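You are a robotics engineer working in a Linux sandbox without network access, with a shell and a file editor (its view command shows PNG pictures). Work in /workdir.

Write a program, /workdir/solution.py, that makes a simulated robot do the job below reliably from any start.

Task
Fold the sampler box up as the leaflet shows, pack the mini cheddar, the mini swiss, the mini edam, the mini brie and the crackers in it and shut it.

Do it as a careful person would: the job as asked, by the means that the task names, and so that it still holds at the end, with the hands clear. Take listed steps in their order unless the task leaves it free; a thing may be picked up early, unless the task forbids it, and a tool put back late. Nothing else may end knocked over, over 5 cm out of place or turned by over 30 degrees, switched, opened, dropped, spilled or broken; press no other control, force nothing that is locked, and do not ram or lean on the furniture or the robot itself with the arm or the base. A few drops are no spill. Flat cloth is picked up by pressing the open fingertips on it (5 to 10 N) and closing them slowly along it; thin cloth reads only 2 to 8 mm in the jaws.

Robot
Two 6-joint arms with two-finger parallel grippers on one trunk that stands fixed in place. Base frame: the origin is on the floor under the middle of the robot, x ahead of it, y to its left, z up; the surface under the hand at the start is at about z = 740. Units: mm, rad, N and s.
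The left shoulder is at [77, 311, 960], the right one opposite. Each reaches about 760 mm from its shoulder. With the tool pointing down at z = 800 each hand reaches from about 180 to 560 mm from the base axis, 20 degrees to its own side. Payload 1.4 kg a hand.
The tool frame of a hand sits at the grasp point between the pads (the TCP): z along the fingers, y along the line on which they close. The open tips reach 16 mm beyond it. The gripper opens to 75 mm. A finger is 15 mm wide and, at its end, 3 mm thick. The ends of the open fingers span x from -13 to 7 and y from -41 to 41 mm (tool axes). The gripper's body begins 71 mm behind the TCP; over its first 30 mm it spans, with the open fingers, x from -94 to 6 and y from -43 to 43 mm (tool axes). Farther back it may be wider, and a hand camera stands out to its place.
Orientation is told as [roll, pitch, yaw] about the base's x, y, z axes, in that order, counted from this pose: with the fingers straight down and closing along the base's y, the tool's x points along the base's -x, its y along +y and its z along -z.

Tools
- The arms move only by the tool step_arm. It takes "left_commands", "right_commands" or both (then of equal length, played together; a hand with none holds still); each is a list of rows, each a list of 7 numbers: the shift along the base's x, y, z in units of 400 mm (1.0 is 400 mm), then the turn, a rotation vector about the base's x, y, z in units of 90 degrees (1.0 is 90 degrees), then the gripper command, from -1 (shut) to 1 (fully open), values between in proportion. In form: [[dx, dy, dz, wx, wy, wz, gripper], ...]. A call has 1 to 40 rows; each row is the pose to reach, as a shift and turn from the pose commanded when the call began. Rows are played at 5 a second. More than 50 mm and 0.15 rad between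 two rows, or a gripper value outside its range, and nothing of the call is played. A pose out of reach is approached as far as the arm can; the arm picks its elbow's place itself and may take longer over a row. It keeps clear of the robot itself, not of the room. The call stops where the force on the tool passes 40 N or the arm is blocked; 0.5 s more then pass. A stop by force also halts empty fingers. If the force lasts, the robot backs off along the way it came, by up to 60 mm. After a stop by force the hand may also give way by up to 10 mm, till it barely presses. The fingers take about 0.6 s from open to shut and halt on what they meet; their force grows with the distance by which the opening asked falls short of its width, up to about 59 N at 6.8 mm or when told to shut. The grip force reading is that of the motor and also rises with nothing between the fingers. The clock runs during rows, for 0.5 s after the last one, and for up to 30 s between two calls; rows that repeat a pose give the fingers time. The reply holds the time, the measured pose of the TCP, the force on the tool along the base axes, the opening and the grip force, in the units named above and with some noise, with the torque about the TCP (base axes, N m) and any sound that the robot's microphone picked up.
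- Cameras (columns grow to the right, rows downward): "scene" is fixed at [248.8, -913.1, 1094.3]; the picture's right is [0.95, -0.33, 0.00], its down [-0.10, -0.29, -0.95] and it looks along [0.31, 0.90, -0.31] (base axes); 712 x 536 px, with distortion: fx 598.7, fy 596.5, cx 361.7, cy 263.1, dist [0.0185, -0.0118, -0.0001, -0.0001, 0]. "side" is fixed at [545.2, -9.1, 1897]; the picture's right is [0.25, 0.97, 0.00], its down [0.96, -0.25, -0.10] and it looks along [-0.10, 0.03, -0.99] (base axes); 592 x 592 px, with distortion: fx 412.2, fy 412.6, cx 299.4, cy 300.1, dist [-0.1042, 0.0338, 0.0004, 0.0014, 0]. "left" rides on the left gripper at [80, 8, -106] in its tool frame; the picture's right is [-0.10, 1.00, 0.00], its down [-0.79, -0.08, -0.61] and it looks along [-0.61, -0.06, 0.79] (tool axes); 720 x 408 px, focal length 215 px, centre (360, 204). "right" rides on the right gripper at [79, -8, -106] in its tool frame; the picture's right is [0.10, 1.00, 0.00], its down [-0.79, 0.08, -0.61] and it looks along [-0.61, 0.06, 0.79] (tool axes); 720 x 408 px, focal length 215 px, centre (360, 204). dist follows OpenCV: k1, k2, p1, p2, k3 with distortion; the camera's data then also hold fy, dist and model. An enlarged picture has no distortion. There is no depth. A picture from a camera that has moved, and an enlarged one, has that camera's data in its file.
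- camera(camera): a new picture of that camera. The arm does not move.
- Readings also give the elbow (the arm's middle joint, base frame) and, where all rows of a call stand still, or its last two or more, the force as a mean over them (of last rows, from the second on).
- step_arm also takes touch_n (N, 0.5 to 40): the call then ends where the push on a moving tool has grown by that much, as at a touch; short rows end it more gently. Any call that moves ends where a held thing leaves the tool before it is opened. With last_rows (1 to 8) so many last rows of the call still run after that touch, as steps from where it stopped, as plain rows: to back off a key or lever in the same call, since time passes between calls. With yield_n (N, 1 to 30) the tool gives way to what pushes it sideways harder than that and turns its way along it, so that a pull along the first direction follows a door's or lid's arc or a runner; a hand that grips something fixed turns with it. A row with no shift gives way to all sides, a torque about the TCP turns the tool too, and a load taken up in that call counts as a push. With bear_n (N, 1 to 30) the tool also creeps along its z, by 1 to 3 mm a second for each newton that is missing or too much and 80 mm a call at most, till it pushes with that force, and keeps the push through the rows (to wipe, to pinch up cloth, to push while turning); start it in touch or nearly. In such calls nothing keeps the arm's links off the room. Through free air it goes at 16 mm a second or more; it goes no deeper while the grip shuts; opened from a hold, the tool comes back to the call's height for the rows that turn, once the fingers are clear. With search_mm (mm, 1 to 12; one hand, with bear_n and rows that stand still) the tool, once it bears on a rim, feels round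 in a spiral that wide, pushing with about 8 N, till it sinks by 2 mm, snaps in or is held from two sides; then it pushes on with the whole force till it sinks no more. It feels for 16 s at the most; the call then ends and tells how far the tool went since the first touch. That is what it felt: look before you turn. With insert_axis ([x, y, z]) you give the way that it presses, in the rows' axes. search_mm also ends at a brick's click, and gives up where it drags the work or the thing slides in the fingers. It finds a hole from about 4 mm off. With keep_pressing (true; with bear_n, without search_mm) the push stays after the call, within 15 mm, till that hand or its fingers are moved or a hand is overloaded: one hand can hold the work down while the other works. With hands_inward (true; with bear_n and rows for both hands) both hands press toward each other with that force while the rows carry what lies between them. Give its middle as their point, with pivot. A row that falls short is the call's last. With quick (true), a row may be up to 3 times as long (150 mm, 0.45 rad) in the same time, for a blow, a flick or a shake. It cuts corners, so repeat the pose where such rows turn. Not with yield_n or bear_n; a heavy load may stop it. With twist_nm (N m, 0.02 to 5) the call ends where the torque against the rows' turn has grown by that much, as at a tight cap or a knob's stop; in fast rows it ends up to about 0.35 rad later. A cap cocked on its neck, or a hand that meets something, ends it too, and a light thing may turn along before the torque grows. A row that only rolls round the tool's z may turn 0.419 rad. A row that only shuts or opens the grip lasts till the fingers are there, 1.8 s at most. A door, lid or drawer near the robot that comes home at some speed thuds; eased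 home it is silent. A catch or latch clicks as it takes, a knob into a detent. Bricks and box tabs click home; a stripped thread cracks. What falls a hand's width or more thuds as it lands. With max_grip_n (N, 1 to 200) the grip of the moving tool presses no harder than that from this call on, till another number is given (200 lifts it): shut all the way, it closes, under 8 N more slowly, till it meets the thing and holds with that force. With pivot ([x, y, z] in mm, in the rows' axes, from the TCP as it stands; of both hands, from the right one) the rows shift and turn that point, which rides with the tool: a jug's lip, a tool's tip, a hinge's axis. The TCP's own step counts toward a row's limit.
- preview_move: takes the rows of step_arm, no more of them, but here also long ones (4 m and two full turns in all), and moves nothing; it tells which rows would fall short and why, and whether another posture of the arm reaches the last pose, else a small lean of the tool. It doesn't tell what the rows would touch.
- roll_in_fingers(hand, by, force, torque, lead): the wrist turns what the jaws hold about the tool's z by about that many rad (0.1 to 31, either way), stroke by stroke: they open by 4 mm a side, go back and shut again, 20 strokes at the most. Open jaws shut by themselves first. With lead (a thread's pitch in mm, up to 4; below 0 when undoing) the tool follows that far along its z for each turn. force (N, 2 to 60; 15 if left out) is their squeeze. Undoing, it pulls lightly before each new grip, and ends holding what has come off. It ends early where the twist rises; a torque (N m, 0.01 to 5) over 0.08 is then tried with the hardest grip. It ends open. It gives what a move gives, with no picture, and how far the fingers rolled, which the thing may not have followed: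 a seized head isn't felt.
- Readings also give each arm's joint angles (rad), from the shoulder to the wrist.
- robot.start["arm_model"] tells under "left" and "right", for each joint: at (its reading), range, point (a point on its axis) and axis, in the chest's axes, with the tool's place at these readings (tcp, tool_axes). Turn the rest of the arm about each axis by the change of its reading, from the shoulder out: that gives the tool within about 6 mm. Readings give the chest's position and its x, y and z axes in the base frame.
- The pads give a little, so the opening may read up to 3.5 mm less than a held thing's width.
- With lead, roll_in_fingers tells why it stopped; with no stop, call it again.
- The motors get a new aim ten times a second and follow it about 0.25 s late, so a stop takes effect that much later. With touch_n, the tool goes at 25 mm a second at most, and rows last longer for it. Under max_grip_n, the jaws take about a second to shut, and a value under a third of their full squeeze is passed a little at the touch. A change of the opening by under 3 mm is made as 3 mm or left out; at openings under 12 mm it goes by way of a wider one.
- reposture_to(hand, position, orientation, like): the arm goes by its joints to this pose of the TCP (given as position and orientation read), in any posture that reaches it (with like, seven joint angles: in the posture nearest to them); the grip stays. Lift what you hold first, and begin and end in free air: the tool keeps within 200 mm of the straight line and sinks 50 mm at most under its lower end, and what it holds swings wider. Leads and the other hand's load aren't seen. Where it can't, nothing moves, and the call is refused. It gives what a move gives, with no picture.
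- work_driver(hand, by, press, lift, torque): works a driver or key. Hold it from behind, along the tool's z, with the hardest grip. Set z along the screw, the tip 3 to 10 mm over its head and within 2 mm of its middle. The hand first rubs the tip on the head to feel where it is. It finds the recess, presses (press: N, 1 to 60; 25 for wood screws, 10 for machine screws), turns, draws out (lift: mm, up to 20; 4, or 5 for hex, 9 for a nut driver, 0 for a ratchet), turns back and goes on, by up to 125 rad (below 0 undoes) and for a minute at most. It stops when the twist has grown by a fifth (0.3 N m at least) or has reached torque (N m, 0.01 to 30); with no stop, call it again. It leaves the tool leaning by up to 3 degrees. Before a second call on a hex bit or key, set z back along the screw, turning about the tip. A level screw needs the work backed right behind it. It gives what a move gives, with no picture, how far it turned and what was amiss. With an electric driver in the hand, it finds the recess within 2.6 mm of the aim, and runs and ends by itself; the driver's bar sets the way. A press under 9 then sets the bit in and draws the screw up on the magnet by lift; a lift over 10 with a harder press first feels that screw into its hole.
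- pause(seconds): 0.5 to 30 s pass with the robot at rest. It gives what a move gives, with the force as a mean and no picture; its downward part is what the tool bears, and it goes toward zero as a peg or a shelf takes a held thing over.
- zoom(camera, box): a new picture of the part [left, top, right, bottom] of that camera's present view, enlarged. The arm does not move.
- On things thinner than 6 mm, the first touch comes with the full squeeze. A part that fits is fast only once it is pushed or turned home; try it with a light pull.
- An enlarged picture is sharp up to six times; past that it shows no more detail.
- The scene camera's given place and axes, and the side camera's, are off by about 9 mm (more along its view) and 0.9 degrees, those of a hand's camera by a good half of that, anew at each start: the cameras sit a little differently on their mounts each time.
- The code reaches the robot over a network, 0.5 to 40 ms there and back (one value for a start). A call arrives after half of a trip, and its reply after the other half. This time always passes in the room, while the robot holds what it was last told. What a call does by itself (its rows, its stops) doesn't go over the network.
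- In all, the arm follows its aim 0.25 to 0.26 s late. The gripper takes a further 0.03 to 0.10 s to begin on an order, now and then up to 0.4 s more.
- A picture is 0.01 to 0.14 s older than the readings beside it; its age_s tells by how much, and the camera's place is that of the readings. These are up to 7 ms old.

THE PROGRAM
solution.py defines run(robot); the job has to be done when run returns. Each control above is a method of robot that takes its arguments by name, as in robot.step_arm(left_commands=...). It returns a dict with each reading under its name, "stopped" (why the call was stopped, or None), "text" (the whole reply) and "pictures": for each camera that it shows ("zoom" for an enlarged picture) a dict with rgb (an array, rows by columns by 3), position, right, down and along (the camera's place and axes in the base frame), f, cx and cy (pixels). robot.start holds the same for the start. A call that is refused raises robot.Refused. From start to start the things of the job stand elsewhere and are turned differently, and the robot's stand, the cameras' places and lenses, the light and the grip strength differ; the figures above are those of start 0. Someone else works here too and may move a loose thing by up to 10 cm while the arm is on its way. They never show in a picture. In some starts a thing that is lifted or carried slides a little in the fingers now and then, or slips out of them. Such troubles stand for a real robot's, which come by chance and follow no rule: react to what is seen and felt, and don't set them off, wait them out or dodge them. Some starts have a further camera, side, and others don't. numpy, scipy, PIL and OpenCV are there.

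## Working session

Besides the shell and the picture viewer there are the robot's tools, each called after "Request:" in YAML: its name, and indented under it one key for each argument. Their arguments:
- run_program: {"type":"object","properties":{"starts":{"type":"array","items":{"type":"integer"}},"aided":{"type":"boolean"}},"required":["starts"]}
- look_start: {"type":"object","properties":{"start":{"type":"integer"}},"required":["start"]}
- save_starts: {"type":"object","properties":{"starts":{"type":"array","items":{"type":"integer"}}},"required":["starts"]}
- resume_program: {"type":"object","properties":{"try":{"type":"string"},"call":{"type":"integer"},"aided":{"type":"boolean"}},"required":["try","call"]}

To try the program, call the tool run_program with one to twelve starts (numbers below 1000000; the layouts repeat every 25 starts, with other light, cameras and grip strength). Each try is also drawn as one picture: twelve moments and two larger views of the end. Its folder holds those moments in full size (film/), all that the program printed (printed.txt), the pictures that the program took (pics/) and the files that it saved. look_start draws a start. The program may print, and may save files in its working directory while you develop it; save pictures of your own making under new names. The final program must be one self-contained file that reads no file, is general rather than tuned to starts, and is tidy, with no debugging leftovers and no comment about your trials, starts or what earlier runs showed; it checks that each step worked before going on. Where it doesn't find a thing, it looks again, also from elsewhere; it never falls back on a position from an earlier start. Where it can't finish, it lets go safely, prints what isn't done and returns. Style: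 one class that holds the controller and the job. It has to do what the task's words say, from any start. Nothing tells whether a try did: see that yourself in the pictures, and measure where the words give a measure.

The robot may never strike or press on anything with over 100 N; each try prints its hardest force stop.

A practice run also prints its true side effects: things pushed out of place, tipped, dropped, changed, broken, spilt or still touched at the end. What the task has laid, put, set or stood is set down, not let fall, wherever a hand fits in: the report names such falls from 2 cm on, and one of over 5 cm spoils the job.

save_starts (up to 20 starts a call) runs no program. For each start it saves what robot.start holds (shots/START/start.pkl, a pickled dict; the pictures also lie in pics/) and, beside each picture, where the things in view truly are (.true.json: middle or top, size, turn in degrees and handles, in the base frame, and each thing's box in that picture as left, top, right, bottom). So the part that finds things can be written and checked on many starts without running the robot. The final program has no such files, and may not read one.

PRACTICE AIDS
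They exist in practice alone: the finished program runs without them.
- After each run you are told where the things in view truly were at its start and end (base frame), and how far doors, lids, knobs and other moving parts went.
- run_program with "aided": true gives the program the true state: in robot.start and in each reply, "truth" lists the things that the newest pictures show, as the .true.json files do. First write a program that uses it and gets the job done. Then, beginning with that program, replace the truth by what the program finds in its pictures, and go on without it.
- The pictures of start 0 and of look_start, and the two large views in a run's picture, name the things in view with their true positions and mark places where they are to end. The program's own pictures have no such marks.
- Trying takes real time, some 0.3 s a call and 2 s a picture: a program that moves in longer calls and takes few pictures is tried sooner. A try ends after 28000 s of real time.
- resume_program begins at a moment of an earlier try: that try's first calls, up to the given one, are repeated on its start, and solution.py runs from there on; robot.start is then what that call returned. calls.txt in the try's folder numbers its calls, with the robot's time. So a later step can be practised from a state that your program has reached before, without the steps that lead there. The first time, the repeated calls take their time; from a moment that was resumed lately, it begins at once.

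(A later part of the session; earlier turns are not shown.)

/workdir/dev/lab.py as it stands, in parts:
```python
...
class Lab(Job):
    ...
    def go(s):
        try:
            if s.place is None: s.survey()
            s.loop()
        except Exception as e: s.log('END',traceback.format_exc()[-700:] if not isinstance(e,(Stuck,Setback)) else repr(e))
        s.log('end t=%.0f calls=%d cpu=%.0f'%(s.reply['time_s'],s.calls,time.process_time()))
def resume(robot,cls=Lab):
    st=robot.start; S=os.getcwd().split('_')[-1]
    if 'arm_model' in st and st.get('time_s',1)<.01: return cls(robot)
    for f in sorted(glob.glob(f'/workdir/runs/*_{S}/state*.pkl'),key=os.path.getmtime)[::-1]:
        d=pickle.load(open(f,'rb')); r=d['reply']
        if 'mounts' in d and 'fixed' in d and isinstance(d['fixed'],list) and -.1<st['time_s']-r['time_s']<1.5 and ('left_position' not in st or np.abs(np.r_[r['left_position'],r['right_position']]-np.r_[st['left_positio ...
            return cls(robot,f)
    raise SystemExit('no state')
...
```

```bash
cd /workdir && cat src/vision.py dev/lab.py dev/dry.py dev/par.sh dev/f3.py dev/why.py
```

```text
from geometry import *

# ------------------------------------------------------------------ pictures


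def camera_of(picture):
    return nearest_rotation(np.array([picture[k] for k in ("right", "down", "along")]).T), np.array(picture["position"])


def project(picture, pose, points):
    d = (points - pose[1]) @ pose[0]
    x, y = d[..., 0] / np.maximum(d[..., 2], 1.0), d[..., 1] / np.maximum(d[..., 2], 1.0)
    if "dist" in picture:
        k1, k2, p1, p2, k3 = picture["dist"]
        r = np.minimum(x * x + y * y, 1.5)
        gain = 1 + r * (k1 + r * (k2 + r * k3))
        x, y = x * gain + 2 * p1 * x * y + p2 * (r + 2 * x * x), y * gain + p1 * (r + 2 * y * y) + 2 * p2 * x * y
    return np.stack([picture["cx"] + picture["f"] * x, picture["cy"] + picture.get("fy", picture["f"]) * y], -1)


def in_view(picture, pose, points, border=3, uv=None):
    uv = project(picture, pose, points) if uv is None else uv
    height, width = picture["rgb"].shape[:2]
    return (((points - pose[1]) @ pose[0][:, 2] > 30) & (uv > border).all(-1)
            & (uv[..., 0] < width - border) & (uv[..., 1] < height - border))


def sample(image, uv):
    uv = uv.astype(np.float32) - np.float32(0.5)
    return cv2.remap(image, uv[..., 0], uv[..., 1], cv2.INTER_LINEAR, borderMode=cv2.BORDER_REPLICATE)


def colour_masks(picture):
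    """Pixels that have the colour of card, and pixels that have the colour of the table."""
    smooth = cv2.GaussianBlur(picture["rgb"].astype(np.float32), (0, 0), 1.0)
    red, green, blue = np.moveaxis(smooth, 2, 0)
    total = red + green + blue + 10
    card = ((red - green) / total > 0.03) & ((green - blue) / total > 0.015) & (total > 110) & (blue / total > 0.17)
    return card.astype(np.float32), ((green - red) / total > 0.05).astype(np.float32) * (green > blue)


def flat_outline(step=5.0):
    points, directions = [], []
    for panel in PANELS.values():
        for a, b in zip(panel.outline, np.roll(panel.outline, -1, 0)):
            along, count = unit(b - a), int(np.linalg.norm(b - a) // step)
            for i in range(count):
                p = a + (b - a) * (i + 0.5) / count
                outside = (float(p[0] + 6 * along[1]), float(p[1] - 6 * along[0]))
                if all(cv2.pointPolygonTest(q.outline, outside, False) < 0 for q in PANELS.values()):
                    points.append([*p, CARD])
                    directions.append([*along, 0])
    return np.array(points), np.array(directions)


FLAT_POINTS, FLAT_DIRECTIONS = flat_outline()


def locate_blank(views, near=None, cell=5.0):
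    """Coarse place (x, y, yaw) of the flat blank from (picture, pose) pairs, with the share that matches."""
    xs, ys = np.arange(-150, 1100, cell), np.arange(-800, 800, cell)
    ground = np.stack(np.broadcast_arrays(xs[:, None], ys[None], TABLE + CARD), -1)
    votes = np.zeros(ground.shape[:2], np.float32)
    for picture, pose in views:
        card, table = colour_masks(picture)
        votes += sample(card - table, project(picture, pose, ground)) * in_view(picture, pose, ground)
    votes = np.clip(votes, -1, 1)
    half, best = int(430 / cell), (-np.inf, None)
    padded = cv2.copyMakeBorder(votes, half, half, half, half, cv2.BORDER_CONSTANT, value=0)
    for yaw in rad(np.arange(0, 360, 2.0)) if near is None else near[2] + rad(np.arange(-12, 13, 2.0)):
        shape = np.zeros((2 * half + 1,) * 2, np.uint8)
        for panel in PANELS.values():
            corners = (panel.outline @ turn(UP * yaw)[:2, :2].T / cell + half)[:, ::-1]
            cv2.fillPoly(shape, [np.round(corners * 16).astype(np.int32)], 1, shift=4)
        kernel = 2.0 * shape - cv2.dilate(shape, np.ones((13, 13), np.uint8))
        score = cv2.matchTemplate(padded, kernel.astype(np.float32), cv2.TM_CCORR) / np.abs(kernel).sum()
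        i, j = np.unravel_index(score.argmax(), score.shape)
        best = max(best, (score[i, j], (xs[i], ys[j], yaw)), key=lambda b: b[0])
    return np.array(best[1]), best[0]


def fit_camera_to_blank(picture, pose, place):
    """Camera pose from the flat blank's outline, with its information matrix; None if too little of it shows."""
    frame, origin = frame_at(place)
    points, directions = origin + FLAT_POINTS @ frame.T, FLAT_DIRECTIONS @ frame.T
    red = picture["rgb"][..., 0].astype(np.float32)
    card, table = colour_masks(picture)
    card = cv2.GaussianBlur(card, (0, 0), 1.0)
    R, t = pose
    for span in (25, 16, 10, 6, 3, 2, 2):
        uv = project(picture, (R, t), points)
        normal = unit(project(picture, (R, t), points + directions / 2) - uv)[:, ::-1] * [-1, 1]
        step = 0.5 if span > 4 else 0.25
        offsets, k = np.arange(-span - 2, span + 2.01, step), int(0.75 / step)
        lines = uv[:, None] + normal[:, None] * offsets[:, None]
        profile = sample(card * 120 if span > 4 else red, lines)
        drop = np.pad(profile[:, :-2 * k] - profile[:, 2 * k:], ((0, 0), (k, k)))
        score = drop * sample(table, lines + 6 * normal[:, None]) * (sample(card, lines - 3 * normal[:, None]) > 0.5)
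        found, strength = peaks(score * np.exp(-0.5 * (offsets / span) ** 2), drop, offsets)
        good = (strength > 8) & in_view(picture, (R, t), points)
        if good.sum() < 40:
            return None
        targets, sigma = (uv + normal * found[:, None])[good], max(0.3, span / 5)

        def misfit(x):
            seen = project(picture, (turn(x[3:]) @ R, t + x[:3]), points[good])
            return np.sum((seen - targets) * normal[good], 1)

        for _ in range(4):
            r, J = linearise(misfit, [0.1] * 3 + [1e-4] * 3)
            weight = 1 / (sigma ** 2 + r ** 2)
            information = J.T @ (J * weight[:, None])
            x = -np.linalg.solve(information + np.diag([1 / 25] * 3 + [1e3] * 3), J.T @ (weight * r))
            R, t = turn(x[3:]) @ R, t + x[:3]
    return SimpleNamespace(R=R, t=t, information=information, count=good.sum()) if np.median(abs(r)) < 0.5 else None


def peaks(score, value, offsets):
    """For each row, the offset with the best score, refined on value, and that score."""
    rows, j = np.arange(len(score)), np.clip(score.argmax(1), 1, len(offsets) - 2)
    before, here, after = value[rows, j - 1], value[rows, j], value[rows, j + 1]
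    shift = 0.5 * (before - after) / np.minimum(before - 2 * here + after, -1e-6)
    return offsets[j] + (offsets[1] - offsets[0]) * np.clip(shift, -1, 1), score[rows, j]


def linearise(function, steps):
    value = function(np.zeros(len(steps)))
    return value, np.array([(function(e * h) - value) / h for e, h in zip(np.eye(len(steps)), steps)]).T


def study(picture, pose, distance):
    """A view: which pixels show the table, card or something dark, and where the card has edges."""
    red, green, blue = np.moveaxis(cv2.GaussianBlur(picture["rgb"].astype(np.float32), (0, 0), 0.8), 2, 0)
    total = red + green + blue + 10
    warm, sallow = (red - green) / total, (green - blue) / total
    table = ramp(warm, -0.035, -0.065) * ramp(sallow, 0.01, 0.03)
    card = ramp(warm, 0.012, 0.03) * ramp(warm, 0.17, 0.13) * ramp(sallow, 0.02, 0.04) * ramp(sallow, 0.19, 0.15)
    view = SimpleNamespace(picture=picture, pose=pose, total=total, warm=warm, sallow=sallow, table=table, card=card,
                           pale=ramp(np.hypot(warm, sallow), 0.06, 0.04) * ramp(total, 170, 230), edges={})
    slopes = np.array([[cv2.Sobel(layer, cv2.CV_32F, 1 - axis, axis) / 8 for axis in (0, 1)] for layer in (np.log(total), 4 * warm)])
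    scale = float(np.clip(picture["f"] / distance, 0.4, 2.0))
    gx, gy = slopes.transpose(1, 0, 2, 3) / np.sqrt((slopes ** 2).sum((0, 1)) + (0.035 / max(scale, 1)) ** 2)
    near_card = cv2.dilate(card, np.ones((7, 7), np.uint8))
    tensor = np.dstack([(gx * gx).sum(0), (gx * gy).sum(0), (gy * gy).sum(0)]).astype(np.float32) * near_card[..., None]
    known = np.minimum(card + table, 1)
    for blur in (3.0, 0.8):
        view.edges[blur] = cv2.GaussianBlur(np.dstack([tensor * max(1, blur / 1.5), known]), (0, 0), blur * scale)
    return view


def probe(view, image, points):
    """The image's values where points of shape (m, n, 3) show, and nought outside the picture."""
    uv = project(view.picture, view.pose, points)
    values = sample(image, uv)
    return (values.T * in_view(view.picture, view.pose, points, uv=uv).T).T


def locate_furniture(views, place, cell=4.0):
    """The table's lowest and highest corner, and the place (x, y, yaw) of the middle of the leaflet's foot."""
    xs, ys = np.arange(60, 1100, cell), np.arange(-900, 900, cell)
    ground = np.stack(np.broadcast_arrays(xs[:, None], ys[None], TABLE), -1)
    green, pale = (np.max([probe(view, getattr(view, n), ground) for view in views], 0) for n in ("table", "pale"))
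    half, best = int(260 / cell), (-np.inf, None)
    votes = cv2.copyMakeBorder(np.where(green > 0.5, 1, -pale).astype(np.float32), half, half, half, half, cv2.BORDER_CONSTANT, value=0)
    offsets = np.stack(np.meshgrid(*[np.arange(-half, half + 1) * cell] * 2, indexing="ij"), -1)
    for yaw in rad(np.arange(-45, 46, 1.5)):
        behind, along = np.moveaxis(offsets @ turn(UP * yaw)[:2, :2], -1, 0)
        inside = (behind > 0) & (abs(along) < LEAFLET.width / 2)
        kernel = np.where(inside, -1.0 * (behind < 40), (abs(behind) < 30) & (abs(along) < LEAFLET.width / 2 + 40))
        score = cv2.matchTemplate(votes, kernel.astype(np.float32), cv2.TM_CCORR) / np.abs(kernel).sum() - (xs < place[0])[:, None]
        i, j = np.unravel_index(score.argmax(), score.shape)
        best = max(best, (score[i, j], np.array([xs[i], ys[j], yaw])), key=lambda b: b[0])
    steep = [view for view in views if view.pose[1][2] - TABLE > 2 * (place[0] - 150 - view.pose[1][0])] or views
    top = np.max([probe(view, view.table * (view.total > 0.6 * np.median(view.total[view.table > 0.5])), ground) for view in steep], 0)
    rows, columns = (np.flatnonzero(counts > 0.25 * counts.max()) for counts in (top.sum(1), green.sum(0)))
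    return np.array([[xs[rows[0]] - cell / 2, ys[columns[0]]], [xs[rows[-1]], ys[columns[-1]]]]), best[1] if best[0] > 0.5 else None
import os,sys
os.environ.setdefault('OMP_NUM_THREADS','1'); os.environ.setdefault('OPENBLAS_NUM_THREADS','1')
sys.path.insert(0,os.environ.get('SRC','/workdir/src'))
from job import *
import pickle,time,glob,traceback
cv2.setNumThreads(1)
np.set_printoptions(precision=1,suppress=True,linewidth=220)
TRUE={'front wall':'front','wall top':'top','inner wall':'inner','back wall':'back','lid':'lid','lid flap':'flap',
 'right side':'side+','left side':'side-','right front ear':'front ear+','left front ear':'front ear-','right back ear':'back ear+','left back ear':'back ear-','right lid wing':'wing+','left lid wing':'wing-'}
SH={n:n.replace('front ear','fe').replace('back ear','be').replace('side','s').replace('wing','w') for n in CREASES}
def fa(a): return ' '.join(f'{SH[n]}={v:.0f}' for n,v in a.items() if abs(v)>2.5)
def fp(p): return f'({p[0]:.0f},{p[1]:.0f},{np.degrees(p[2])%360:.0f})'
def fs(o): return f"{o.hand[0]}{o.margin:.1f} "+','.join(f"{k[:3]}={np.round(v).astype(int)}".replace(' ','_') for k,v in o.pick.items())
class Lab(Job):
    aided=True; stop_after=None; rich=True
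    def __init__(s,robot,state=None):
        s.truth={}; s.calls=0; s.shots=[]; s.notes=[]; s.cpu=0
        if state:
            s.__dict__.update(pickle.load(open(state,'rb'))); s.robot=robot
            if 'left_position' in robot.start: s.reply=robot.start
        else: super().__init__(robot)
    def log(s,*a):
        with open('log.txt','a') as f: print(*a,file=f)
    def call(s,name,**a):
        try: r=super().call(name,**a)
        finally: s.calls+=1
        for t in r.get('truth') or []: s.truth[t['name'].replace('sampler box ','')]=t
        for l in r['text'].split('\n'):
            if 'heard' in l: s.notes.append(f'[{s.calls} {l[:40]}]')
        if r.get('stopped'): s.notes.append(f"[{s.calls} STOP {r['stopped'][11:95]}]")
        if name=='preview_move' and 'short' in r['text']: s.notes.append(f"[{s.calls} {r['text'][:170]}]")
        if name=='step_arm':
            with open('moves.pkl','ab') as f: pickle.dump(dict(n=s.calls,t=r['time_s'],place=s.place,**{h:dict(cmd=s.command[h].copy(),q=s.read_joints(h),F=np.array(r[h+'_contact_force']),gap=s.gap(h),push=s.pushes[h].copy(),trim=s.trim[h].copy()) for h in HANDS}),f)
        return r
    def look(s,name,points=None,margin=12):
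        pic,pose=super().look(name,points,margin)
        s.shots.append(dict(n=s.calls,cam=name,zoom=points is not None,pose=pose,meta={k:v for k,v in pic.items() if k!='rgb'})); return pic,pose
    def save(s):
        pickle.dump({k:v for k,v in s.__dict__.items() if k not in('robot','stop_after','rich','aided')},open(f'state{s.calls}.pkl','wb'))
    def mine(s,t):
        R,d,a=s.bias; return np.r_[R@np.array(t['centre'][:2])+d,rad(t['yaw'])+a]
    def true_state(s):
        T=s.truth; box=s.mine(T['sampler box']) if 'sampler box' in T else None
        return box,{TRUE[n]:t['now'] for n,t in T.items() if n in TRUE and 'now' in t},{n.split()[-1]:s.mine(t) for n,t in T.items() if n.split()[-1] in ITEMS and 'goal' not in n}
    def record(s,kind,**more):
        with open('obs.pkl','ab') as f: pickle.dump(dict(kind=kind,shots=s.shots,place=s.place,angles=dict(s.angles),items=dict(s.items),truth=s.true_state() if s.truth else None,raw=s.truth,
            balls=[arm_balls(s.arms[h],s.joints(h)) for h in HANDS],hands=[hand_balls(*s.pose(h),s.gap(h)) for h in HANDS],table=s.table,furniture=s.furniture,**more),f)
    def survey(s):
        super().survey(); s.log('survey t=%.0f'%s.reply['time_s'],fp(s.place),'errors',s.errors,'table',s.table.ravel())
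        if s.truth:
            T=s.truth['sampler box']; a=wrapped(s.place[2]-rad(T['yaw'])); R=turn(UP*a)[:2,:2]; s.bias=(R,s.place[:2]-R@np.array(T['centre'][:2]),a)
            s.log('  bias',s.place[:2]-T['centre'][:2],np.round(np.degrees(a),2))
    def observe(s):
        s.stand_by(); s.shots=[]; s.truth={}
        if not s.aided: return super().observe()
        for name in s.cameras if s.rich else s.fixed: s.look(name,s.box_corners())
        s.look(s.fixed[-1]); s.record('observe')
        box,angles,items=s.true_state(); before=dict(s.angles); moved=box-s.place; moved[2]=np.degrees(wrapped(moved[2]))
        far={n:norm(p[:2]-s.items[n][:2]) for n,p in items.items() if n in s.items}
        s.place=box; s.angles.update(angles); s.items.update(items)
        tilts={n.split()[-1]:t['tilt'] for n,t in s.truth.items() if t.get('tilt',0)>2.5 and n not in TRUE}
        s.log('   ->',fp(box),'off',moved,fa(s.angles),*[f'{n} off {d:.0f}' for n,d in far.items() if d>4],tilts or '',*s.notes); s.notes=[]
    def confirm(s,item=None):
        s.shots=[]; s.truth={}
        if not s.aided: return super().confirm(item)
        if item:
            c=frame_at(s.items[item])[1]; pts=c+70*np.vstack([np.eye(3),-np.eye(3)])*[1,1,.3]
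            for name in (s.fixed[-1],s.working): s.look(name,pts)
        else:
            for name in s.fixed if s.rich else s.fixed[-1:]: s.look(name,s.box_corners())
        s.record('confirm',item=item); box,_,items=s.true_state()
        now,old=(items.get(item),s.items[item]) if item else (box,s.place)
        if now is not None and norm(now[:2]-old[:2])>4: raise Setback(f'{item or "box"} moved by {norm(now[:2]-old[:2]):.0f}')
    def approach(s,stroke):
        try: super().approach(stroke)
        finally:
            m=norm(s.miss(stroke.hand,stroke.keys[1]))
            if m>3: s.notes.append(f'[settle {m:.0f}]')
    def way_to(s,h,goal,gap):
        w=super().way_to(h,goal,gap)
        if s.tightest<-6: s.notes.append(f'[{s.calls} tight {h[0]} {s.tightest:.0f}]')
        return w
    def attempt(s,label,plan,action,*a,**k):
        s.log(f'@{s.mark} t={s.reply["time_s"]:.0f} {label} {plan.score:.1f}',' | '.join(fs(o) for o in plan.strokes))
        super().attempt(label,plan,action,*a,**k)
    def retreat(s):
        s.log('   SETBACK',s.calls,repr(sys.exc_info()[1])[:110],[f.name for f in traceback.extract_tb(sys.exc_info()[2])][-5:],*s.notes); s.notes=[]
        if s.calls-s.mark>8: s.look(s.fixed[-1],s.box_corners()); s.look(s.fixed[0],s.box_corners())
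        super().retreat()
    def work(s):
        s.mark=s.calls; s.save()
        if s.stop_after and s.stop_after(s): return False
        return super().work()
    def go(s):
        try:
            if s.place is None: s.survey()
            s.loop()
        except Exception as e: s.log('END',traceback.format_exc()[-700:] if not isinstance(e,(Stuck,Setback)) else repr(e))
        s.log('end t=%.0f calls=%d cpu=%.0f'%(s.reply['time_s'],s.calls,time.process_time()))
def resume(robot,cls=Lab):
    st=robot.start; S=os.getcwd().split('_')[-1]
    if 'arm_model' in st and st.get('time_s',1)<.01: return cls(robot)
    for f in sorted(glob.glob(f'/workdir/runs/*_{S}/state*.pkl'),key=os.path.getmtime)[::-1]:
        d=pickle.load(open(f,'rb')); r=d['reply']
        if 'mounts' in d and 'fixed' in d and isinstance(d['fixed'],list) and -.1<st['time_s']-r['time_s']<1.5 and ('left_position' not in st or np.abs(np.r_[r['left_position'],r['right_position']]-np.r_[st['left_position'],st['right_position']]).max()<1.5):
            return cls(robot,f)
    raise SystemExit('no state')
def offline(path,cls=Lab):
    class R: pass
    r=R(); r.start={}; return cls(r,path)
def records(path):
    out=[]
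    with open(path,'rb') as f:
        while True:
            try: out.append(pickle.load(f))
            except EOFError: return out
"""Dry run of the decision logic with ideal outcomes."""
from f3 import *
from lab import *
class Dry(Job):
    def observe(s): pass
    def attempt(s,label,plan,action,*a,most=4):
        s.out.append(f'{label.replace("the ","").replace("make way to","→")[:22]} {plan.margin:.1f}' if plan.margin<ENOUGH or 'aside' in label or label[:4] in('move','fetc') else ('→' if label[:4]=='make' else label[0]))
        s.tries[label]=s.tries.get(label,0)+1
        if s.tries[label]>most: raise Stuck(label)
        if not plan.strokes: raise Setback(label)
        f=getattr(action,'func',action).__name__; a=(*getattr(action,'args',()),*a); A=s.angles
        if f=='lift': A[a[0]]=22
        if f in('fold','fold_ear'): A[a[0]]=rest_angle(a[1]) if f=='fold' else 88
        if f=='fold' and a[0] in SIDES: A.update({e:-35 for e in subtree(a[0])[1:]})
        if f=='roll': A.update({'front':90,'top':80,'inner':100,'side+':89,'side-':89})
        if f=='prop': A.update(back=14)
        if f=='swing': A.update(back=31)
        if f=='shut': A.update(back=90,lid=90)
        if f=='shift': s.place=a[0]
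        if f=='fetch': s.items[a[0]]=plan.strokes[0].pick['goal']
        if f=='carry': s.items[a[0]]=plan.strokes[1].pick['place']
    def retreat(s): pass
if __name__=='__main__':
  for k in map(int,sys.argv[1:]):
    c=world(k,Dry); c.out=[]; t=time.time()
    try: c.loop()
    except Stuck as e: c.out.append('STUCK '+str(e))
    print(k,'%.0fs'%(time.time()-t),len(c.out),' '.join(o if len(o)==1 else f'[{o}]' for o in c.out),flush=True)
#!/bin/bash
# par.sh script args... : split args over two processes
export OMP_NUM_THREADS=1 OPENBLAS_NUM_THREADS=1
s=$1; shift; a=(); b=(); i=0
for x in "$@"; do if (( i++ % 2 )); then b+=($x); else a+=($x); fi; done
timeout 560 python $s "${a[@]}" > /tmp/a.txt 2>/tmp/a.err & timeout 560 python $s "${b[@]}" > /tmp/b.txt 2>/tmp/b.err; wait
cat /tmp/a.txt /tmp/b.txt | ${SORT:-sort -s -n -k1,1} | cut -c1-${W:-420}; tail -n 6 /tmp/a.err; cmp -s /tmp/a.err /tmp/b.err || tail -n 4 /tmp/b.err
from f2 import *
from truths import things
F=pickle.load(open('furn.pkl','rb'))
def world(s,cls=Strokes):
    c=offline(s,cls); T=things(s); b=T['sampler box']; c.place=np.array([*b['centre'][:2],rad(b['yaw'])]); c.table=np.array(F[s][0]); c.furniture=[leaflet_block(np.ravel(F[s][1:]))]
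    c.items={n.split()[-1]:np.r_[t['centre'][:2],rad(t['yaw'])] for n,t in T.items() if n.split()[-1] in ITEMS and 'goal' not in n}
    return c
fm=lambda p: f'{p.score:.1f}/{p.margin:.1f}' if p.score>0 else '-'
if __name__=='__main__':
  for s in range(25):
    c=world(s); out=[]
    for n in SIDES:
        d=c.supposing(items={})
        goal=np.array([400,10*-np.sign(np.cos(c.place[2])),c.place[2]+wrapped(np.pi*(np.cos(c.place[2])<0)-c.place[2])])
        out+=[n,fm(d.plan_lift(n)),fm(d.supposing(angles={**Z,n:22}).plan_fold(n,152)),'shift',fm(d.supposing(angles={**Z,n:82}).plan_slide(np.linspace(c.place,goal,4)))]
    print(s,np.round(c.place[:2]),round(np.degrees(c.place[2])),*out,'drag',fm(d.plan_slide(np.linspace(c.place,goal,4))),flush=True)
  c=offline(); ys=(-50,-10,30,70,110)
  for name,ang,f in STEPS[4:8]:
    print(name,*[f'\n {x} '+' '.join(fm(f(c.supposing(place=np.array([x,y,np.pi]),angles={**Z,**ang}))) for y in ys) for x in (380,400,420,440)])
from f2 import *
def why(c,fn,n=2):
    def options(h,family,choices,touched=(),pressed=(),blocks=None,keep=40):
        index=np.indices([len(v) for v in choices.values()]).reshape(len(choices),-1)
        if not index.size: print('   no choices'); return []
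        picks={name:np.reshape(list(v),(len(v),-1))[i].astype(float) for (name,v),i in zip(choices.items(),index)}
        keys=family(**picks); arm=c.arms[h]; N=index.shape[1]
        g=lambda name,*sh: np.stack([np.broadcast_to(getattr(k,name),(N,*sh)) for k in keys],1)
        R,gap=g('R',3,3),g('gap',1); p=g('tip',3)-apply(R,g('offset',3)); q,room=inverse(arm,p,R); sent=q+push_offsets(arm,q,g('push',6)); M={}
        ch=chest_room(arm_balls(arm,sent))
        for i,k in enumerate(keys):
            M[f'ik{i}']=room[:,i]/.12; M[f'sent{i}']=(joint_room(arm,sent[:,i])+.05)/.12; M[f'chest{i}']=ch[:,i]/22
            C,r=hand_balls(p[:,i],R[:,i],gap[:,i]); M[f'table{i}']=(C[...,2]-r-TABLE)[:,~IS_TIP].min(1)/4
            for name,f in c.frames(**k.angles).items():
                if name not in pressed:
                    d=block_room(panel_block(name,f),C,r); M[f'{name}@{i}']=(d[:,~IS_TIP].min(1)+7 if name in touched else d.min(1))/4
            for j,b in enumerate(c.obstacles() if blocks is None else blocks): M[f'block{j}@{i}']=block_room(b,C,r).min(1)/4
        names=list(M); A=np.array([M[k] for k in names]); m=A.min(0)
        for i in np.argsort(-m)[:n]:
            print('   ',h,*[f'{k}={np.round(v[i]).astype(int).squeeze()}' for k,v in picks.items()],'|',*[f'{names[j]}:{A[j,i]:.1f}' for j in np.argsort(A[:,i])[:4]])
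        return []
    c.options=options; fn(c); del c.options
if __name__=='__main__':
  c=offline()
  for e,h in (('front ear+','left'),('front ear-','left'),('back ear+','right'),('back ear-','right')):
    for x in (385,410,435):
        print(e,x); why(c.supposing(place=np.array([x,-20,np.pi]),angles={**Z,**EE}),lambda c:c.ear_options(h,e,175))
```

```bash
cd /workdir && cat > solution.py <<'E'
import sys
sys.path.insert(0,'/workdir/dev')
from lab import *
def run(robot):
    resume(robot).go()
E
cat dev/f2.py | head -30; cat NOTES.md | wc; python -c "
import sys; sys.path.insert(0,'dev'); import lab; print('ok')"
```

```text
import sys,pickle,time
sys.path.insert(0,'/workdir/src')
from strokes import *
class R: pass
def offline(s=22,cls=Strokes):
    r=R(); r.start=pickle.load(open(f'/workdir/shots/{s}/start.pkl','rb')); c=cls(r); c.table=np.array([[100.,-700],[1000,700]])
    for h in HANDS:
        lean=turn(ACROSS*STAND_LEAN); f=c.arms[h].points[0]; c.arms[h].stand=(lean,f-lean@f)
    return c
Z=dict.fromkeys(CREASES,0.)
S={'side+':82,'side-':82}; E={**S,**{e:86 for e in EARS}}; T={**E,'side+':89,'side-':89,'front':90,'top':80,'inner':100}; W={**T,'wing+':96,'wing-':96}
EE={**S,**{e:-35 for e in EARS}}
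STEPS=[*[(f'lift {n}',{},lambda c,n=n:c.plan_lift(n)) for n in SIDES],*[(f'fold {n}',{n:22},lambda c,n=n:c.plan_fold(n,152)) for n in SIDES],
*[(e,EE,lambda c,e=e:c.plan_ear(e,175)) for e in EARS],
('lift inner',E,lambda c:c.plan_lift('inner')),('roll',{**E,'inner':15,'top':8},lambda c:c.plan_roll()),
*[(f'lift {n}',T,lambda c,n=n:c.plan_lift(n)) for n in WINGS],*[(f'fold {n}',{**T,n:22},lambda c,n=n:c.plan_fold(n,172)) for n in WINGS],
('lift flap',W,lambda c:c.plan_lift('flap')),('fold flap',{**W,'flap':22},lambda c:c.plan_fold('flap',106)),
('prop',{**W,'flap':60},lambda c:c.plan_prop()),('swing',{**W,'flap':60,'back':14,'lid':-2},lambda c:c.plan_swing()),('shut',{**W,'flap':60,'back':31,'lid':-1},lambda c:c.plan_shut())]
if __name__=='__main__':
  c=offline(); ys=(-90,-50,-10,30,70,110,160,210)
  for name,ang,f in STEPS[int(sys.argv[1])::int(sys.argv[2])]:
    t=time.time(); rows=[]
    for x in (360,385,410,435,460):
        row=[]
        for y in ys:
            p=f(c.supposing(place=np.array([x,y,np.pi]),angles={**Z,**ang})); row.append(f'{p.score:.1f}{p.strokes[0].hand[0]}' if p.score>0 else '-')
        rows.append(f'{x} '+' '.join(row))
    print(name,'%.2f s'%((time.time()-t)/40)); print('\n'.join(rows),flush=True)
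     46    1367    7990
ok
```

Request:
run_program:
  starts: [22,3]
  aided: true

```text
start 22: the program ran to its end; ended at 1032 s after 1434 calls; force stops 2, the hardest at 42 N; side effects: none; picture: runs/076_start22/film.png
truly, at the start (base frame, mm): sampler box middle [417.0, -21.0, 741.0], turned 174.0 degrees; mini cheddar middle [511.0, 260.0, 751.0], turned 85.0 degrees; sampler box inside top [417.0, -23.0, 743.0], turned 174.0 degrees; mini swiss middle [404.0, -555.0, 751.0], turned -16.0 degrees; mini edam middle [383.0, 271.0, 751.0], turned -17.0 degrees; mini brie middle [673.0, 206.0, 751.0], turned -32.0 degrees; crackers middle [508.0, -542.0, 751.0], turned 56.0 degrees; sampler box right front ear middle [307.0, 118.0, 741.0], turned to -0.0 degrees (shut 90.0, open 0.0); sampler box right side middle [294.0, -9.0, 741.0], turned to 0.0 degrees (shut 90.0, open 0.0); sampler box front wall middle [430.0, 107.0, 741.0], turned to -0.0 degrees (shut 90.0, open 0.0); sampler box wall top middle [432.0, 136.0, 741.0], turned to -0.0 degrees (shut 90.0, open 0.0); sampler box inner wall middle [435.0, 166.0, 741.0], turned to 0.0 degrees (shut 90.0, open 0.0); sampler box lid flap middle [380.0, -389.0, 741.0], turned to 0.0 degrees (shut 90.0, open 0.0); sampler box right back ear middle [282.0, -136.0, 741.0], turned to 0.0 degrees (shut 90.0, open 0.0); sampler box left front ear middle [552.0, 94.0, 741.0], turned to -0.0 degrees (shut 90.0, open 0.0); sampler box left side middle [539.0, -33.0, 741.0], turned to 0.0 degrees (shut 90.0, open 0.0)
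truly, at the end (base frame, mm): sampler box middle [427.0, 121.0, 741.0], turned -178.0 degrees; mini cheddar middle [530.0, 455.0, 751.0], turned 108.0 degrees; sampler box inside top [427.0, 119.0, 743.0], turned -178.0 degrees; mini swiss middle [404.0, -555.0, 751.0], turned -16.0 degrees; mini edam middle [411.0, 414.0, 751.0], turned -73.0 degrees; mini brie middle [673.0, 206.0, 751.0], turned -32.0 degrees; crackers middle [508.0, -542.0, 751.0], turned 56.0 degrees; sampler box inner wall middle [422.0, 271.0, 784.0], turned to 63.1 degrees (shut 90.0, open 0.0); sampler box right front ear middle [353.0, 218.0, 771.0], turned to 87.7 degrees (shut 90.0, open 0.0); sampler box wall top middle [422.0, 276.0, 757.0], turned to 30.4 degrees (shut 90.0, open 0.0); sampler box front wall middle [423.0, 248.0, 748.0], turned to 14.2 degrees (shut 90.0, open 0.0); sampler box lid flap middle [440.0, -249.0, 742.0], turned to 0.0 degrees (shut 90.0, open 0.0); sampler box left front ear middle [491.0, 223.0, 769.0], turned to 87.0 degrees (shut 90.0, open 0.0); sampler box right lid wing middle [323.0, -138.0, 742.0], turned to 0.0 degrees (shut 90.0, open 0.0); sampler box right side middle [328.0, 117.0, 768.0], turned to 83.4 degrees (shut 90.0, open 0.0); sampler box lid middle [436.0, -130.0, 741.0], turned to -0.0 degrees (shut 90.0, open 0.0)
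truly, parts that move: sampler box right front ear turns from 90 (shut) to 0 (open) degrees: -0 at the start, -58.9 to 172 on the way, 87.7 at the end; sampler box right side turns from 90 (shut) to 0 (open) degrees: 0 at the start, 0 to 155 on the way, 83.4 at the end; sampler box front wall turns from 90 (shut) to 0 (open) degrees: -0 at the start, -0.1 to 90.5 on the way, 14.2 at the end; sampler box wall top turns from 90 (shut) to 0 (open) degrees: -0 at the start, -0 to 69.6 on the way, 30.4 at the end; sampler box inner wall turns from 90 (shut) to 0 (open) degrees: 0 at the start, -0.1 to 125.6 on the way, 63.1 at the end; sampler box lid flap turns from 90 (shut) to 0 (open) degrees: 0 at the start, 0 to 0 on the way, 0 at the end; sampler box right back ear turns from 90 (shut) to 0 (open) degrees: 0 at the start, -58.9 to 172 on the way, 79.8 at the end; sampler box left front ear turns from 90 (shut) to 0 (open) degrees: -0 at the start, -63.8 to 172 on the way, 87 at the end
Setback: the hand is held off its way
Setback: the hand is held off its way

start 3: the program ran to its end; ended at 1100 s after 1438 calls; force stops 0; side effects: none; picture: runs/076_start3/film.png
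truly, at the start (base frame, mm): sampler box middle [441.0, -62.0, 741.0], turned -166.0 degrees; mini cheddar middle [425.0, 234.0, 751.0], turned -41.0 degrees; sampler box inside top [441.0, -63.0, 743.0], turned -166.0 degrees; mini swiss middle [297.0, -288.0, 751.0], turned -74.0 degrees; mini edam middle [635.0, 233.0, 751.0], turned -65.0 degrees; mini brie middle [505.0, 339.0, 751.0], turned -116.0 degrees; crackers middle [574.0, -518.0, 751.0], turned -179.0 degrees; sampler box right back ear middle [353.0, -216.0, 741.0], turned to 0.0 degrees (shut 90.0, open 0.0); sampler box right side middle [322.0, -92.0, 741.0], turned to 0.0 degrees (shut 90.0, open 0.0); sampler box back wall middle [473.0, -186.0, 741.0], turned to -0.0 degrees (shut 90.0, open 0.0); sampler box right lid wing middle [395.0, -336.0, 741.0], turned to 0.0 degrees (shut 90.0, open 0.0); sampler box lid middle [503.0, -305.0, 741.0], turned to 0.0 degrees (shut 90.0, open 0.0); sampler box right front ear middle [290.0, 32.0, 741.0], turned to -0.0 degrees (shut 90.0, open 0.0); sampler box left back ear middle [592.0, -155.0, 741.0], turned to 0.0 degrees (shut 90.0, open 0.0); sampler box front wall middle [409.0, 63.0, 741.0], turned to -0.0 degrees (shut 90.0, open 0.0); sampler box left lid wing middle [614.0, -280.0, 741.0], turned to 0.0 degrees (shut 90.0, open 0.0)
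truly, at the end (base frame, mm): sampler box middle [423.0, 125.0, 742.0], turned -179.0 degrees; mini cheddar middle [410.0, 419.0, 751.0], turned 108.0 degrees; sampler box inside top [423.0, 123.0, 743.0], turned -179.0 degrees; mini swiss middle [332.0, -427.0, 751.0], turned -116.0 degrees; mini edam middle [635.0, 233.0, 751.0], turned -65.0 degrees; mini brie middle [535.0, 458.0, 751.0], turned 108.0 degrees; crackers middle [574.0, -518.0, 751.0], turned -179.0 degrees; sampler box inner wall middle [421.0, 263.0, 790.0], turned to 69.7 degrees (shut 90.0, open 0.0); sampler box wall top middle [421.0, 277.0, 766.0], turned to 33.1 degrees (shut 90.0, open 0.0); sampler box right front ear middle [351.0, 224.0, 771.0], turned to 86.6 degrees (shut 90.0, open 0.0); sampler box front wall middle [421.0, 251.0, 753.0], turned to 24.5 degrees (shut 90.0, open 0.0); sampler box lid flap middle [429.0, -245.0, 742.0], turned to 0.0 degrees (shut 90.0, open 0.0); sampler box left front ear middle [491.0, 226.0, 770.0], turned to 86.9 degrees (shut 90.0, open 0.0); sampler box right side middle [324.0, 124.0, 768.0], turned to 83.0 degrees (shut 90.0, open 0.0); sampler box right lid wing middle [314.0, -131.0, 742.0], turned to 0.0 degrees (shut 90.0, open 0.0); sampler box lid middle [427.0, -126.0, 741.0], turned to 0.0 degrees (shut 90.0, open 0.0)
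truly, parts that move: sampler box right back ear turns from 90 (shut) to 0 (open) degrees: 0 at the start, -73.1 to 172 on the way, 87.7 at the end; sampler box right side turns from 90 (shut) to 0 (open) degrees: 0 at the start, 0 to 159.2 on the way, 83 at the end; sampler box back wall turns from 90 (shut) to 0 (open) degrees: -0 at the start, -0.2 to 0.7 on the way, -0 at the end; sampler box right lid wing turns from 90 (shut) to 0 (open) degrees: 0 at the start, 0 to 0 on the way, 0 at the end; sampler box lid turns from 90 (shut) to 0 (open) degrees: 0 at the start, -0.1 to 0.2 on the way, 0 at the end; sampler box right front ear turns from 90 (shut) to 0 (open) degrees: -0 at the start, -73.1 to 170.9 on the way, 86.6 at the end; sampler box left back ear turns from 90 (shut) to 0 (open) degrees: 0 at the start, -50.7 to 0 on the way, -25.8 at the end; sampler box front wall turns from 90 (shut) to 0 (open) degrees: -0 at the start, -0.1 to 90.7 on the way, 24.5 at the end
Setback: brie moved by 91
Setback: the hand is held off its way
```

```bash
cd /workdir && cut -c1-330 runs/076_start22/log.txt
```

```text
survey t=66 (413,-23,174) errors [1.5 0.8 1.3 1.1 0.9 0.9 0.8 1.2 1.3 1.3 1.7 0.8 1.7 1.7] table [ 254. -696.  976.  584.]
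  bias [-3.6 -2.4] -0.06
   -> (413,-23,174) off [0. 0. 0.]  
@60 t=66 lift the side+ 2.8 l1.2 alo=-80,fli=-1,pit=0
   -> (415,-24,174) off [ 2. -1.  0.] s+=22 
@101 t=101 fold the side+ 2.8 l2.0 alo=-40,fli=-1,ske=0,lea=15,pit=30 | r3.0 spo=[-55__70],hea=96,pit=0
   -> (417,-24,173) off [ 2. -0. -1.] s+=84 fe+=-27 be+=-27 
@172 t=150 move the edam 4.5 l5.3 pla=[380_269___0],gri=[1_0] | l5.2 pla=[412_414__-1],gri=[1_0]
   -> (417,-24,173) off [0. 0. 0.] s+=84 fe+=-27 be+=-27 edam off 5 
@217 t=178 move the cheddar 4.4 l4.4 pla=[508_258___1],gri=[-1__0] | l2.5 pla=[535_455___2],gri=[-1__0]
   -> (417,-24,173) off [0. 0. 0.] s+=84 fe+=-27 be+=-27 cheddar off 9 
@254 t=202 make way to lift the side- 4.8 l3.0 alo=40,fli=-1,pit=0
   -> (397,31,180) off [-2.5  0.6 -0.1] s+=84 fe+=-27 be+=-27 
@287 t=226 lift the side- 2.4 l2.8 alo=-80,fli=1,pit=15
   -> (392,31,181) off [-5.  0.  1.] s+=84 fe+=-27 be+=-27 s-=22 
@326 t=257 fold the side- 2.4 r2.8 alo=80,fli=-1,ske=0,lea=5,pit=30 | l1.4 spo=[55__0],hea=144,pit=-15
   -> (390,31,181) off [-2.  0.  0.] s+=84 fe+=-27 be+=-27 s-=84  [settle 5]
@405 t=309 fold the front ear- 3.7 l1.7 lea=10,pit=-15,fli=-1,ske=0 | r1.5 spo=[__50_-115],hea=144,pit=30
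   SETBACK 452 Setback('the hand is held off its way') ['advance', 'attempt', 'attempt', 'fold_ear', 'follow'] [settle 4]
   -> (371,15,173) off [-19. -16.  -8.] s+=84 fe+=-27 be+=-27 s-=84 
@466 t=357 make way to fold the back ear- 4.3 r1.6 alo=40,fli=1,pit=0
   -> (399,24,181) off [-0.5  3.6  0.9] s+=84 fe+=-27 be+=-27 s-=84  [settle 4]
@501 t=380 fold the front ear- 3.1 l1.5 lea=0,pit=-15,fli=-1,ske=0 | r1.4 spo=[__50_-115],hea=72,pit=30
   -> (399,25,181) off [0. 1. 0.] s+=84 fe+=-27 be+=-27 s-=84 fe-=97 
@560 t=429 fold the back ear- 3.3 r1.1 lea=0,pit=-15,fli=1,ske=0 | l1.1 spo=[_50_115],hea=96,pit=30
   -> (399,25,181) off [0. 0. 0.] s+=84 fe+=-27 be+=-27 s-=84 fe-=97 be-=97 
@621 t=478 make way to fold the back ear+ 4.8 l3.0 alo=40,fli=-1,pit=0
   -> (430,21,180) off [-1.5  0.6 -0.1] s+=84 fe+=-27 be+=-27 s-=84 fe-=97 be-=97 
@652 t=500 fold the front ear+ 2.8 l1.2 lea=10,pit=15,fli=-1,ske=0 | r1.7 spo=[_0_20],hea=96,pit=0
   -> (430,21,180) off [0. 0. 0.] s+=84 fe+=88 be+=-27 s-=84 fe-=97 be-=97 
@721 t=548 fold the back ear+ 2.7 r1.2 lea=10,pit=15,fli=1,ske=0 | l1.6 spo=[-50_-20],hea=312,pit=15
   -> (430,21,180) off [0. 0. 0.] s+=84 fe+=88 be+=87 s-=84 fe-=97 be-=97 
@786 t=594 make way to lift the inner wall 4.8 l4.4 alo=40,fli=-1,pit=0
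   -> (430,113,181) off [-2.4  2.6  0.9] s+=84 fe+=88 be+=87 s-=84 fe-=-24 be-=97 
@813 t=613 make way to fold the front ear- 4.6 r2.9 alo=40,fli=1,pit=15
   -> (400,20,181) off [ 0.5 -0.4  0.9] s+=84 fe+=88 be+=87 s-=84 fe-=-24 be-=97 
@854 t=639 fold the front ear- 2.3 l0.9 lea=0,pit=0,fli=-1,ske=0 | r1.1 spo=[_50_-20],hea=24,pit=0
   -> (399,20,181) off [-1.  0.  0.] s+=84 fe+=88 be+=87 s-=84 fe-=97 be-=97 
@921 t=690 make way to lift the inner wall 4.8 l3.0 alo=40,fli=-1,pit=0
   -> (432,111,180) off [-0.4  0.6 -0.1] s+=83 fe+=88 be+=87 s-=84 fe-=87 be-=97  [settle 4]
@962 t=715 lift the inner wall 2.6 l0.9 alo=0,fli=1,pit=30
   -> (430,110,181) off [-2. -1.  1.] inner=9 s+=83 fe+=87 be+=87 s-=84 fe-=87 be-=97  [settle 3]
@1005 t=746 make way to lift the inner wall 4.6 r3.3 alo=40,fli=1,pit=0
   -> (430,113,181) off [-2.4  2.6  0.9] inner=9 s+=83 fe+=87 be+=87 s-=84 fe-=87 be-=97 
@1040 t=770 lift the inner wall 1.3 l0.6 alo=0,fli=1,pit=30
   -> (430,115,181) off [0. 2. 0.] inner=17 s+=83 fe+=87 be+=87 s-=84 fe-=87 be-=97 
@1079 t=799 roll the front wall 3.2 l1.1 fli=1,lea=28,off=55,pit=-8 | r1.2 spo=[25_40],hea=48,pit=0
   -> (424,119,182) off [-6.  4.  1.] front=52 top=36 inner=73 s+=85 fe+=88 be+=87 s-=84 fe-=87 be-=97  [1142 STOP row 3 (left hand): the held thing left the tool; the commanded pose is now the measu] [1156 STOP row 7 (left hand): the force on the tool passed its limit at 42 N (the readings are ]
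@1168 t=862 roll the front wall 3.3 l1.5 fli=1,lea=35,off=55,pit=-8 | r1.2 spo=[25_40],hea=48,pit=0
   SETBACK 1233 Setback('the hand is held off its way') ['advance', 'attempt', 'attempt', 'roll', 'follow']
   -> (424,119,182) off [0. 0. 0.] front=26 top=36 inner=73 s+=85 fe+=88 be+=87 s-=84 fe-=86 be-=97 
@1247 t=913 roll the front wall 3.2 l1.1 fli=1,lea=35,off=40,pit=-8 | r1.2 spo=[25_40],hea=48,pit=0
   -> (424,119,182) off [0. 0. 0.] front=14 top=30 inner=62 s+=84 fe+=88 be+=87 s-=84 fe-=80 be-=97  [1326 STOP row 7 (left hand): the force on the tool passed its limit at 41 N (the readings are ]
@1338 t=972 roll the front wall 3.0 l1.1 fli=1,lea=28,off=40,pit=8 | r1.2 spo=[25_40],hea=216,pit=30
   -> (424,119,182) off [0. 0. 0.] front=14 top=30 inner=63 s+=83 fe+=88 be+=87 s-=84 fe-=87 be-=97  [1417 STOP row 7 (left hand): the arm was blocked; the commanded pose is now the measured one]
@1429 t=1032 roll the front wall 3.0 l1.5 fli=1,lea=28,off=55,pit=-8 | r3.3 spo=[25_60],hea=144,pit=30
END Stuck('roll the front wall')
end t=1032 calls=1434 cpu=25
```

```bash
cd /workdir && cut -c1-300 runs/076_start3/log.txt
```

```text
survey t=66 (438,-63,194) errors [1.4 1.1 0.9 1.5 0.9 1.1 1.  0.8 0.7 0.3 0.8 1.2 0.8] table [ 250. -744.  976.  536.]
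  bias [-2.6 -1.3] 0.26
   -> (438,-63,194) off [0. 0. 0.]  
@60 t=66 lift the side+ 3.5 r1.5 alo=40,fli=-1,pit=0
   -> (440,-63,194) off [2. 0. 0.] s+=18 
@99 t=104 fold the side+ 3.5 r2.3 alo=40,fli=-1,ske=0,lea=28,pit=0 | l1.5 spo=[-55_-35],hea=168,pit=-15
   -> (441,-62,195) off [1. 1. 1.] s+=88 be+=-35 
@178 t=163 move the swiss 4.5 r3.6 pla=[_295_-290___-1],gri=[1_0] | r4.1 pla=[_329_-431___-2],gri=[1_0]
   -> (441,-62,195) off [0. 0. 0.] s+=88 be+=-35 
@209 t=190 move the cheddar 4.4 l5.5 pla=[421_233__-1],gri=[1_0] | l5.0 pla=[412_414___2],gri=[1_0]
   -> (441,-62,195) off [0. 0. 0.] s+=88 be+=-35 cheddar off 7 
@251 t=224 make way to lift the side- 4.8 r3.4 alo=40,fli=1,pit=0
   -> (401,31,180) off [1.  0.6 0.3] s+=88 fe+=-35 be+=-35 
@286 t=247 lift the side- 2.4 l2.6 alo=-80,fli=1,pit=15
   -> (394,31,181) off [-7. -0.  1.] s+=88 fe+=-35 be+=-35 s-=22 
@337 t=291 fold the side- 2.4 r2.7 alo=80,fli=-1,ske=0,lea=5,pit=30 | l1.4 spo=[55__0],hea=144,pit=-15
   -> (393,31,181) off [-1. -0.  0.] s+=88 fe+=-35 be+=-35 s-=84  [settle 6]
@408 t=342 fold the front ear- 3.7 l1.6 lea=10,pit=-15,fli=-1,ske=0 | r1.5 spo=[__50_-115],hea=144,pit=30
   -> (393,31,181) off [0. 0. 0.] s+=88 fe+=-35 be+=-35 s-=84 fe-=97 
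@467 t=392 fold the back ear- 3.2 r0.9 lea=10,pit=-15,fli=1,ske=0 | l3.2 spo=[_50_115],hea=24,pit=15
   -> (393,31,181) off [0. 0. 0.] s+=88 fe+=-35 be+=-35 s-=84 fe-=97 be-=97 
@530 t=446 make way to fold the front ear+ 4.8 l3.2 alo=40,fli=-1,pit=0
   -> (434,23,180) off [2.  2.7 0.3] s+=88 fe+=-35 be+=-35 s-=84 fe-=97 be-=97 
@565 t=471 fold the back ear+ 2.7 r1.2 lea=10,pit=15,fli=1,ske=0 | l1.6 spo=[-50_-20],hea=312,pit=15
   -> (434,23,180) off [0. 0. 0.] s+=88 fe+=-35 be+=88 s-=84 fe-=97 be-=97 
@632 t=522 fold the front ear+ 2.6 l1.2 lea=10,pit=15,fli=-1,ske=0 | r3.0 spo=[_0_20],hea=216,pit=30
   -> (434,23,180) off [0. 0. 0.] s+=88 fe+=87 be+=88 s-=84 fe-=97 be-=97 
@703 t=572 move the brie 4.5 l4.1 pla=[501_338__-2],gri=[-1__0] | l2.6 pla=[535_455___2],gri=[-1__0]
   SETBACK 712 Setback('brie moved by 91') ['attempt', 'attempt', 'carry', 'arrive', 'confirm']
   -> (434,23,180) off [0. 0. 0.] s+=88 fe+=87 be+=88 s-=84 fe-=97 be-=97 brie off 91 
@720 t=585 make way to lift the inner wall 4.8 l3.8 alo=40,fli=-1,pit=0
   -> (431,111,180) off [-1.4  0.7  0.3] s+=88 fe+=87 be+=88 s-=84 fe-=-19 be-=97 
@759 t=610 make way to fold the front ear- 4.6 r2.3 alo=40,fli=1,pit=0
   -> (399,23,180) off [-1.   2.6  0.3] s+=88 fe+=86 be+=88 s-=84 fe-=-19 be-=97 
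@792 t=635 fold the front ear- 2.5 l1.2 lea=0,pit=0,fli=-1,ske=-15 | r1.8 spo=[__50_-115],hea=144,pit=30
   -> (399,22,180) off [ 0. -1.  0.] s+=88 fe+=86 be+=88 s-=84 fe-=97 be-=97 
@855 t=688 make way to lift the inner wall 4.8 l3.4 alo=40,fli=-1,pit=0
   -> (431,111,180) off [-1.4  0.7  0.3] s+=88 fe+=86 be+=88 s-=84 fe-=87 be-=97 
@894 t=714 move the brie 3.7 l1.5 pla=[589_314__-2],gri=[-1_15] | l2.4 pla=[535_455___2],gri=[-1_15]
   -> (431,111,180) off [0. 0. 0.] s+=88 fe+=86 be+=88 s-=84 fe-=87 be-=97 brie off 6 
@939 t=749 make way to lift the inner wall 4.8 l4.1 alo=40,fli=-1,pit=0
   -> (431,111,170) off [-1.4  0.7  0.3] s+=88 fe+=86 be+=88 s-=84 fe-=87 be-=97 
@972 t=771 lift the inner wall 1.5 l0.6 alo=0,fli=1,pit=30
   -> (429,110,170) off [-2. -1.  0.] inner=11 s+=88 fe+=86 be+=88 s-=84 fe-=87 be-=97 
@1015 t=803 lift the inner wall 1.2 l0.6 alo=0,fli=1,pit=30
   -> (427,106,171) off [-2. -4.  1.] inner=18 s+=88 fe+=86 be+=88 s-=84 fe-=86 be-=97 
@1058 t=835 make way to roll the front wall 4.8 l3.9 alo=40,fli=-1,pit=0
   -> (426,112,180) off [0.6 1.7 0.3] inner=18 s+=88 fe+=86 be+=88 s-=84 fe-=86 be-=97 
@1089 t=856 roll the front wall 3.5 l1.3 fli=1,lea=35,off=55,pit=-8 | r3.3 spo=[25_40],hea=144,pit=30
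   -> (426,111,180) off [ 0. -1.  0.] front=52 top=33 inner=70 s+=88 fe+=87 be+=88 s-=84 fe-=87 be-=97  [1146 STOP row 3 (left hand): the held thing left the tool; the commanded pose is now the measu] [1154 STOP row 1 (left hand): the held thing left the tool; the commanded pose is now the measu]
@1176 t=921 roll the front wall 3.0 l1.3 fli=1,lea=35,off=55,pit=8 | r2.0 spo=[25_40],hea=120,pit=30
   -> (424,119,180) off [-2.  8.  0.] front=14 top=33 inner=70 s+=89 fe+=87 be+=88 s-=84 fe-=86 be-=97  [1259 STOP row 7 (left hand): the arm was blocked; the commanded pose is now the measured one]
@1271 t=989 roll the front wall 2.9 l1.4 fli=1,lea=35,off=55,pit=-8 | r4.0 spo=[25_40],hea=192,pit=30
   -> (423,126,180) off [-1.  7.  0.] front=14 top=33 inner=70 s+=87 fe+=87 be+=88 s-=84 fe-=87 be-=97  [1348 STOP row 7 (left hand): the arm was blocked; the commanded pose is now the measured one]
@1360 t=1049 roll the front wall 3.3 l1.0 fli=1,lea=35,off=40,pit=-8 | r1.2 spo=[55_20],hea=96,pit=30
   SETBACK 1419 Setback('the hand is held off its way') ['advance', 'attempt', 'attempt', 'roll', 'follow']
   -> (420,124,181) off [-3. -2.  1.] front=24 top=33 inner=70 s+=83 fe+=87 be+=88 s-=84 fe-=87 be-=97 
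@1433 t=1100 roll the front wall 3.0 l1.2 fli=1,lea=35,off=40,pit=-8 | r4.7 spo=[25_40],hea=168,pit=30
END Stuck('roll the front wall')
end t=1100 calls=1438 cpu=25
```

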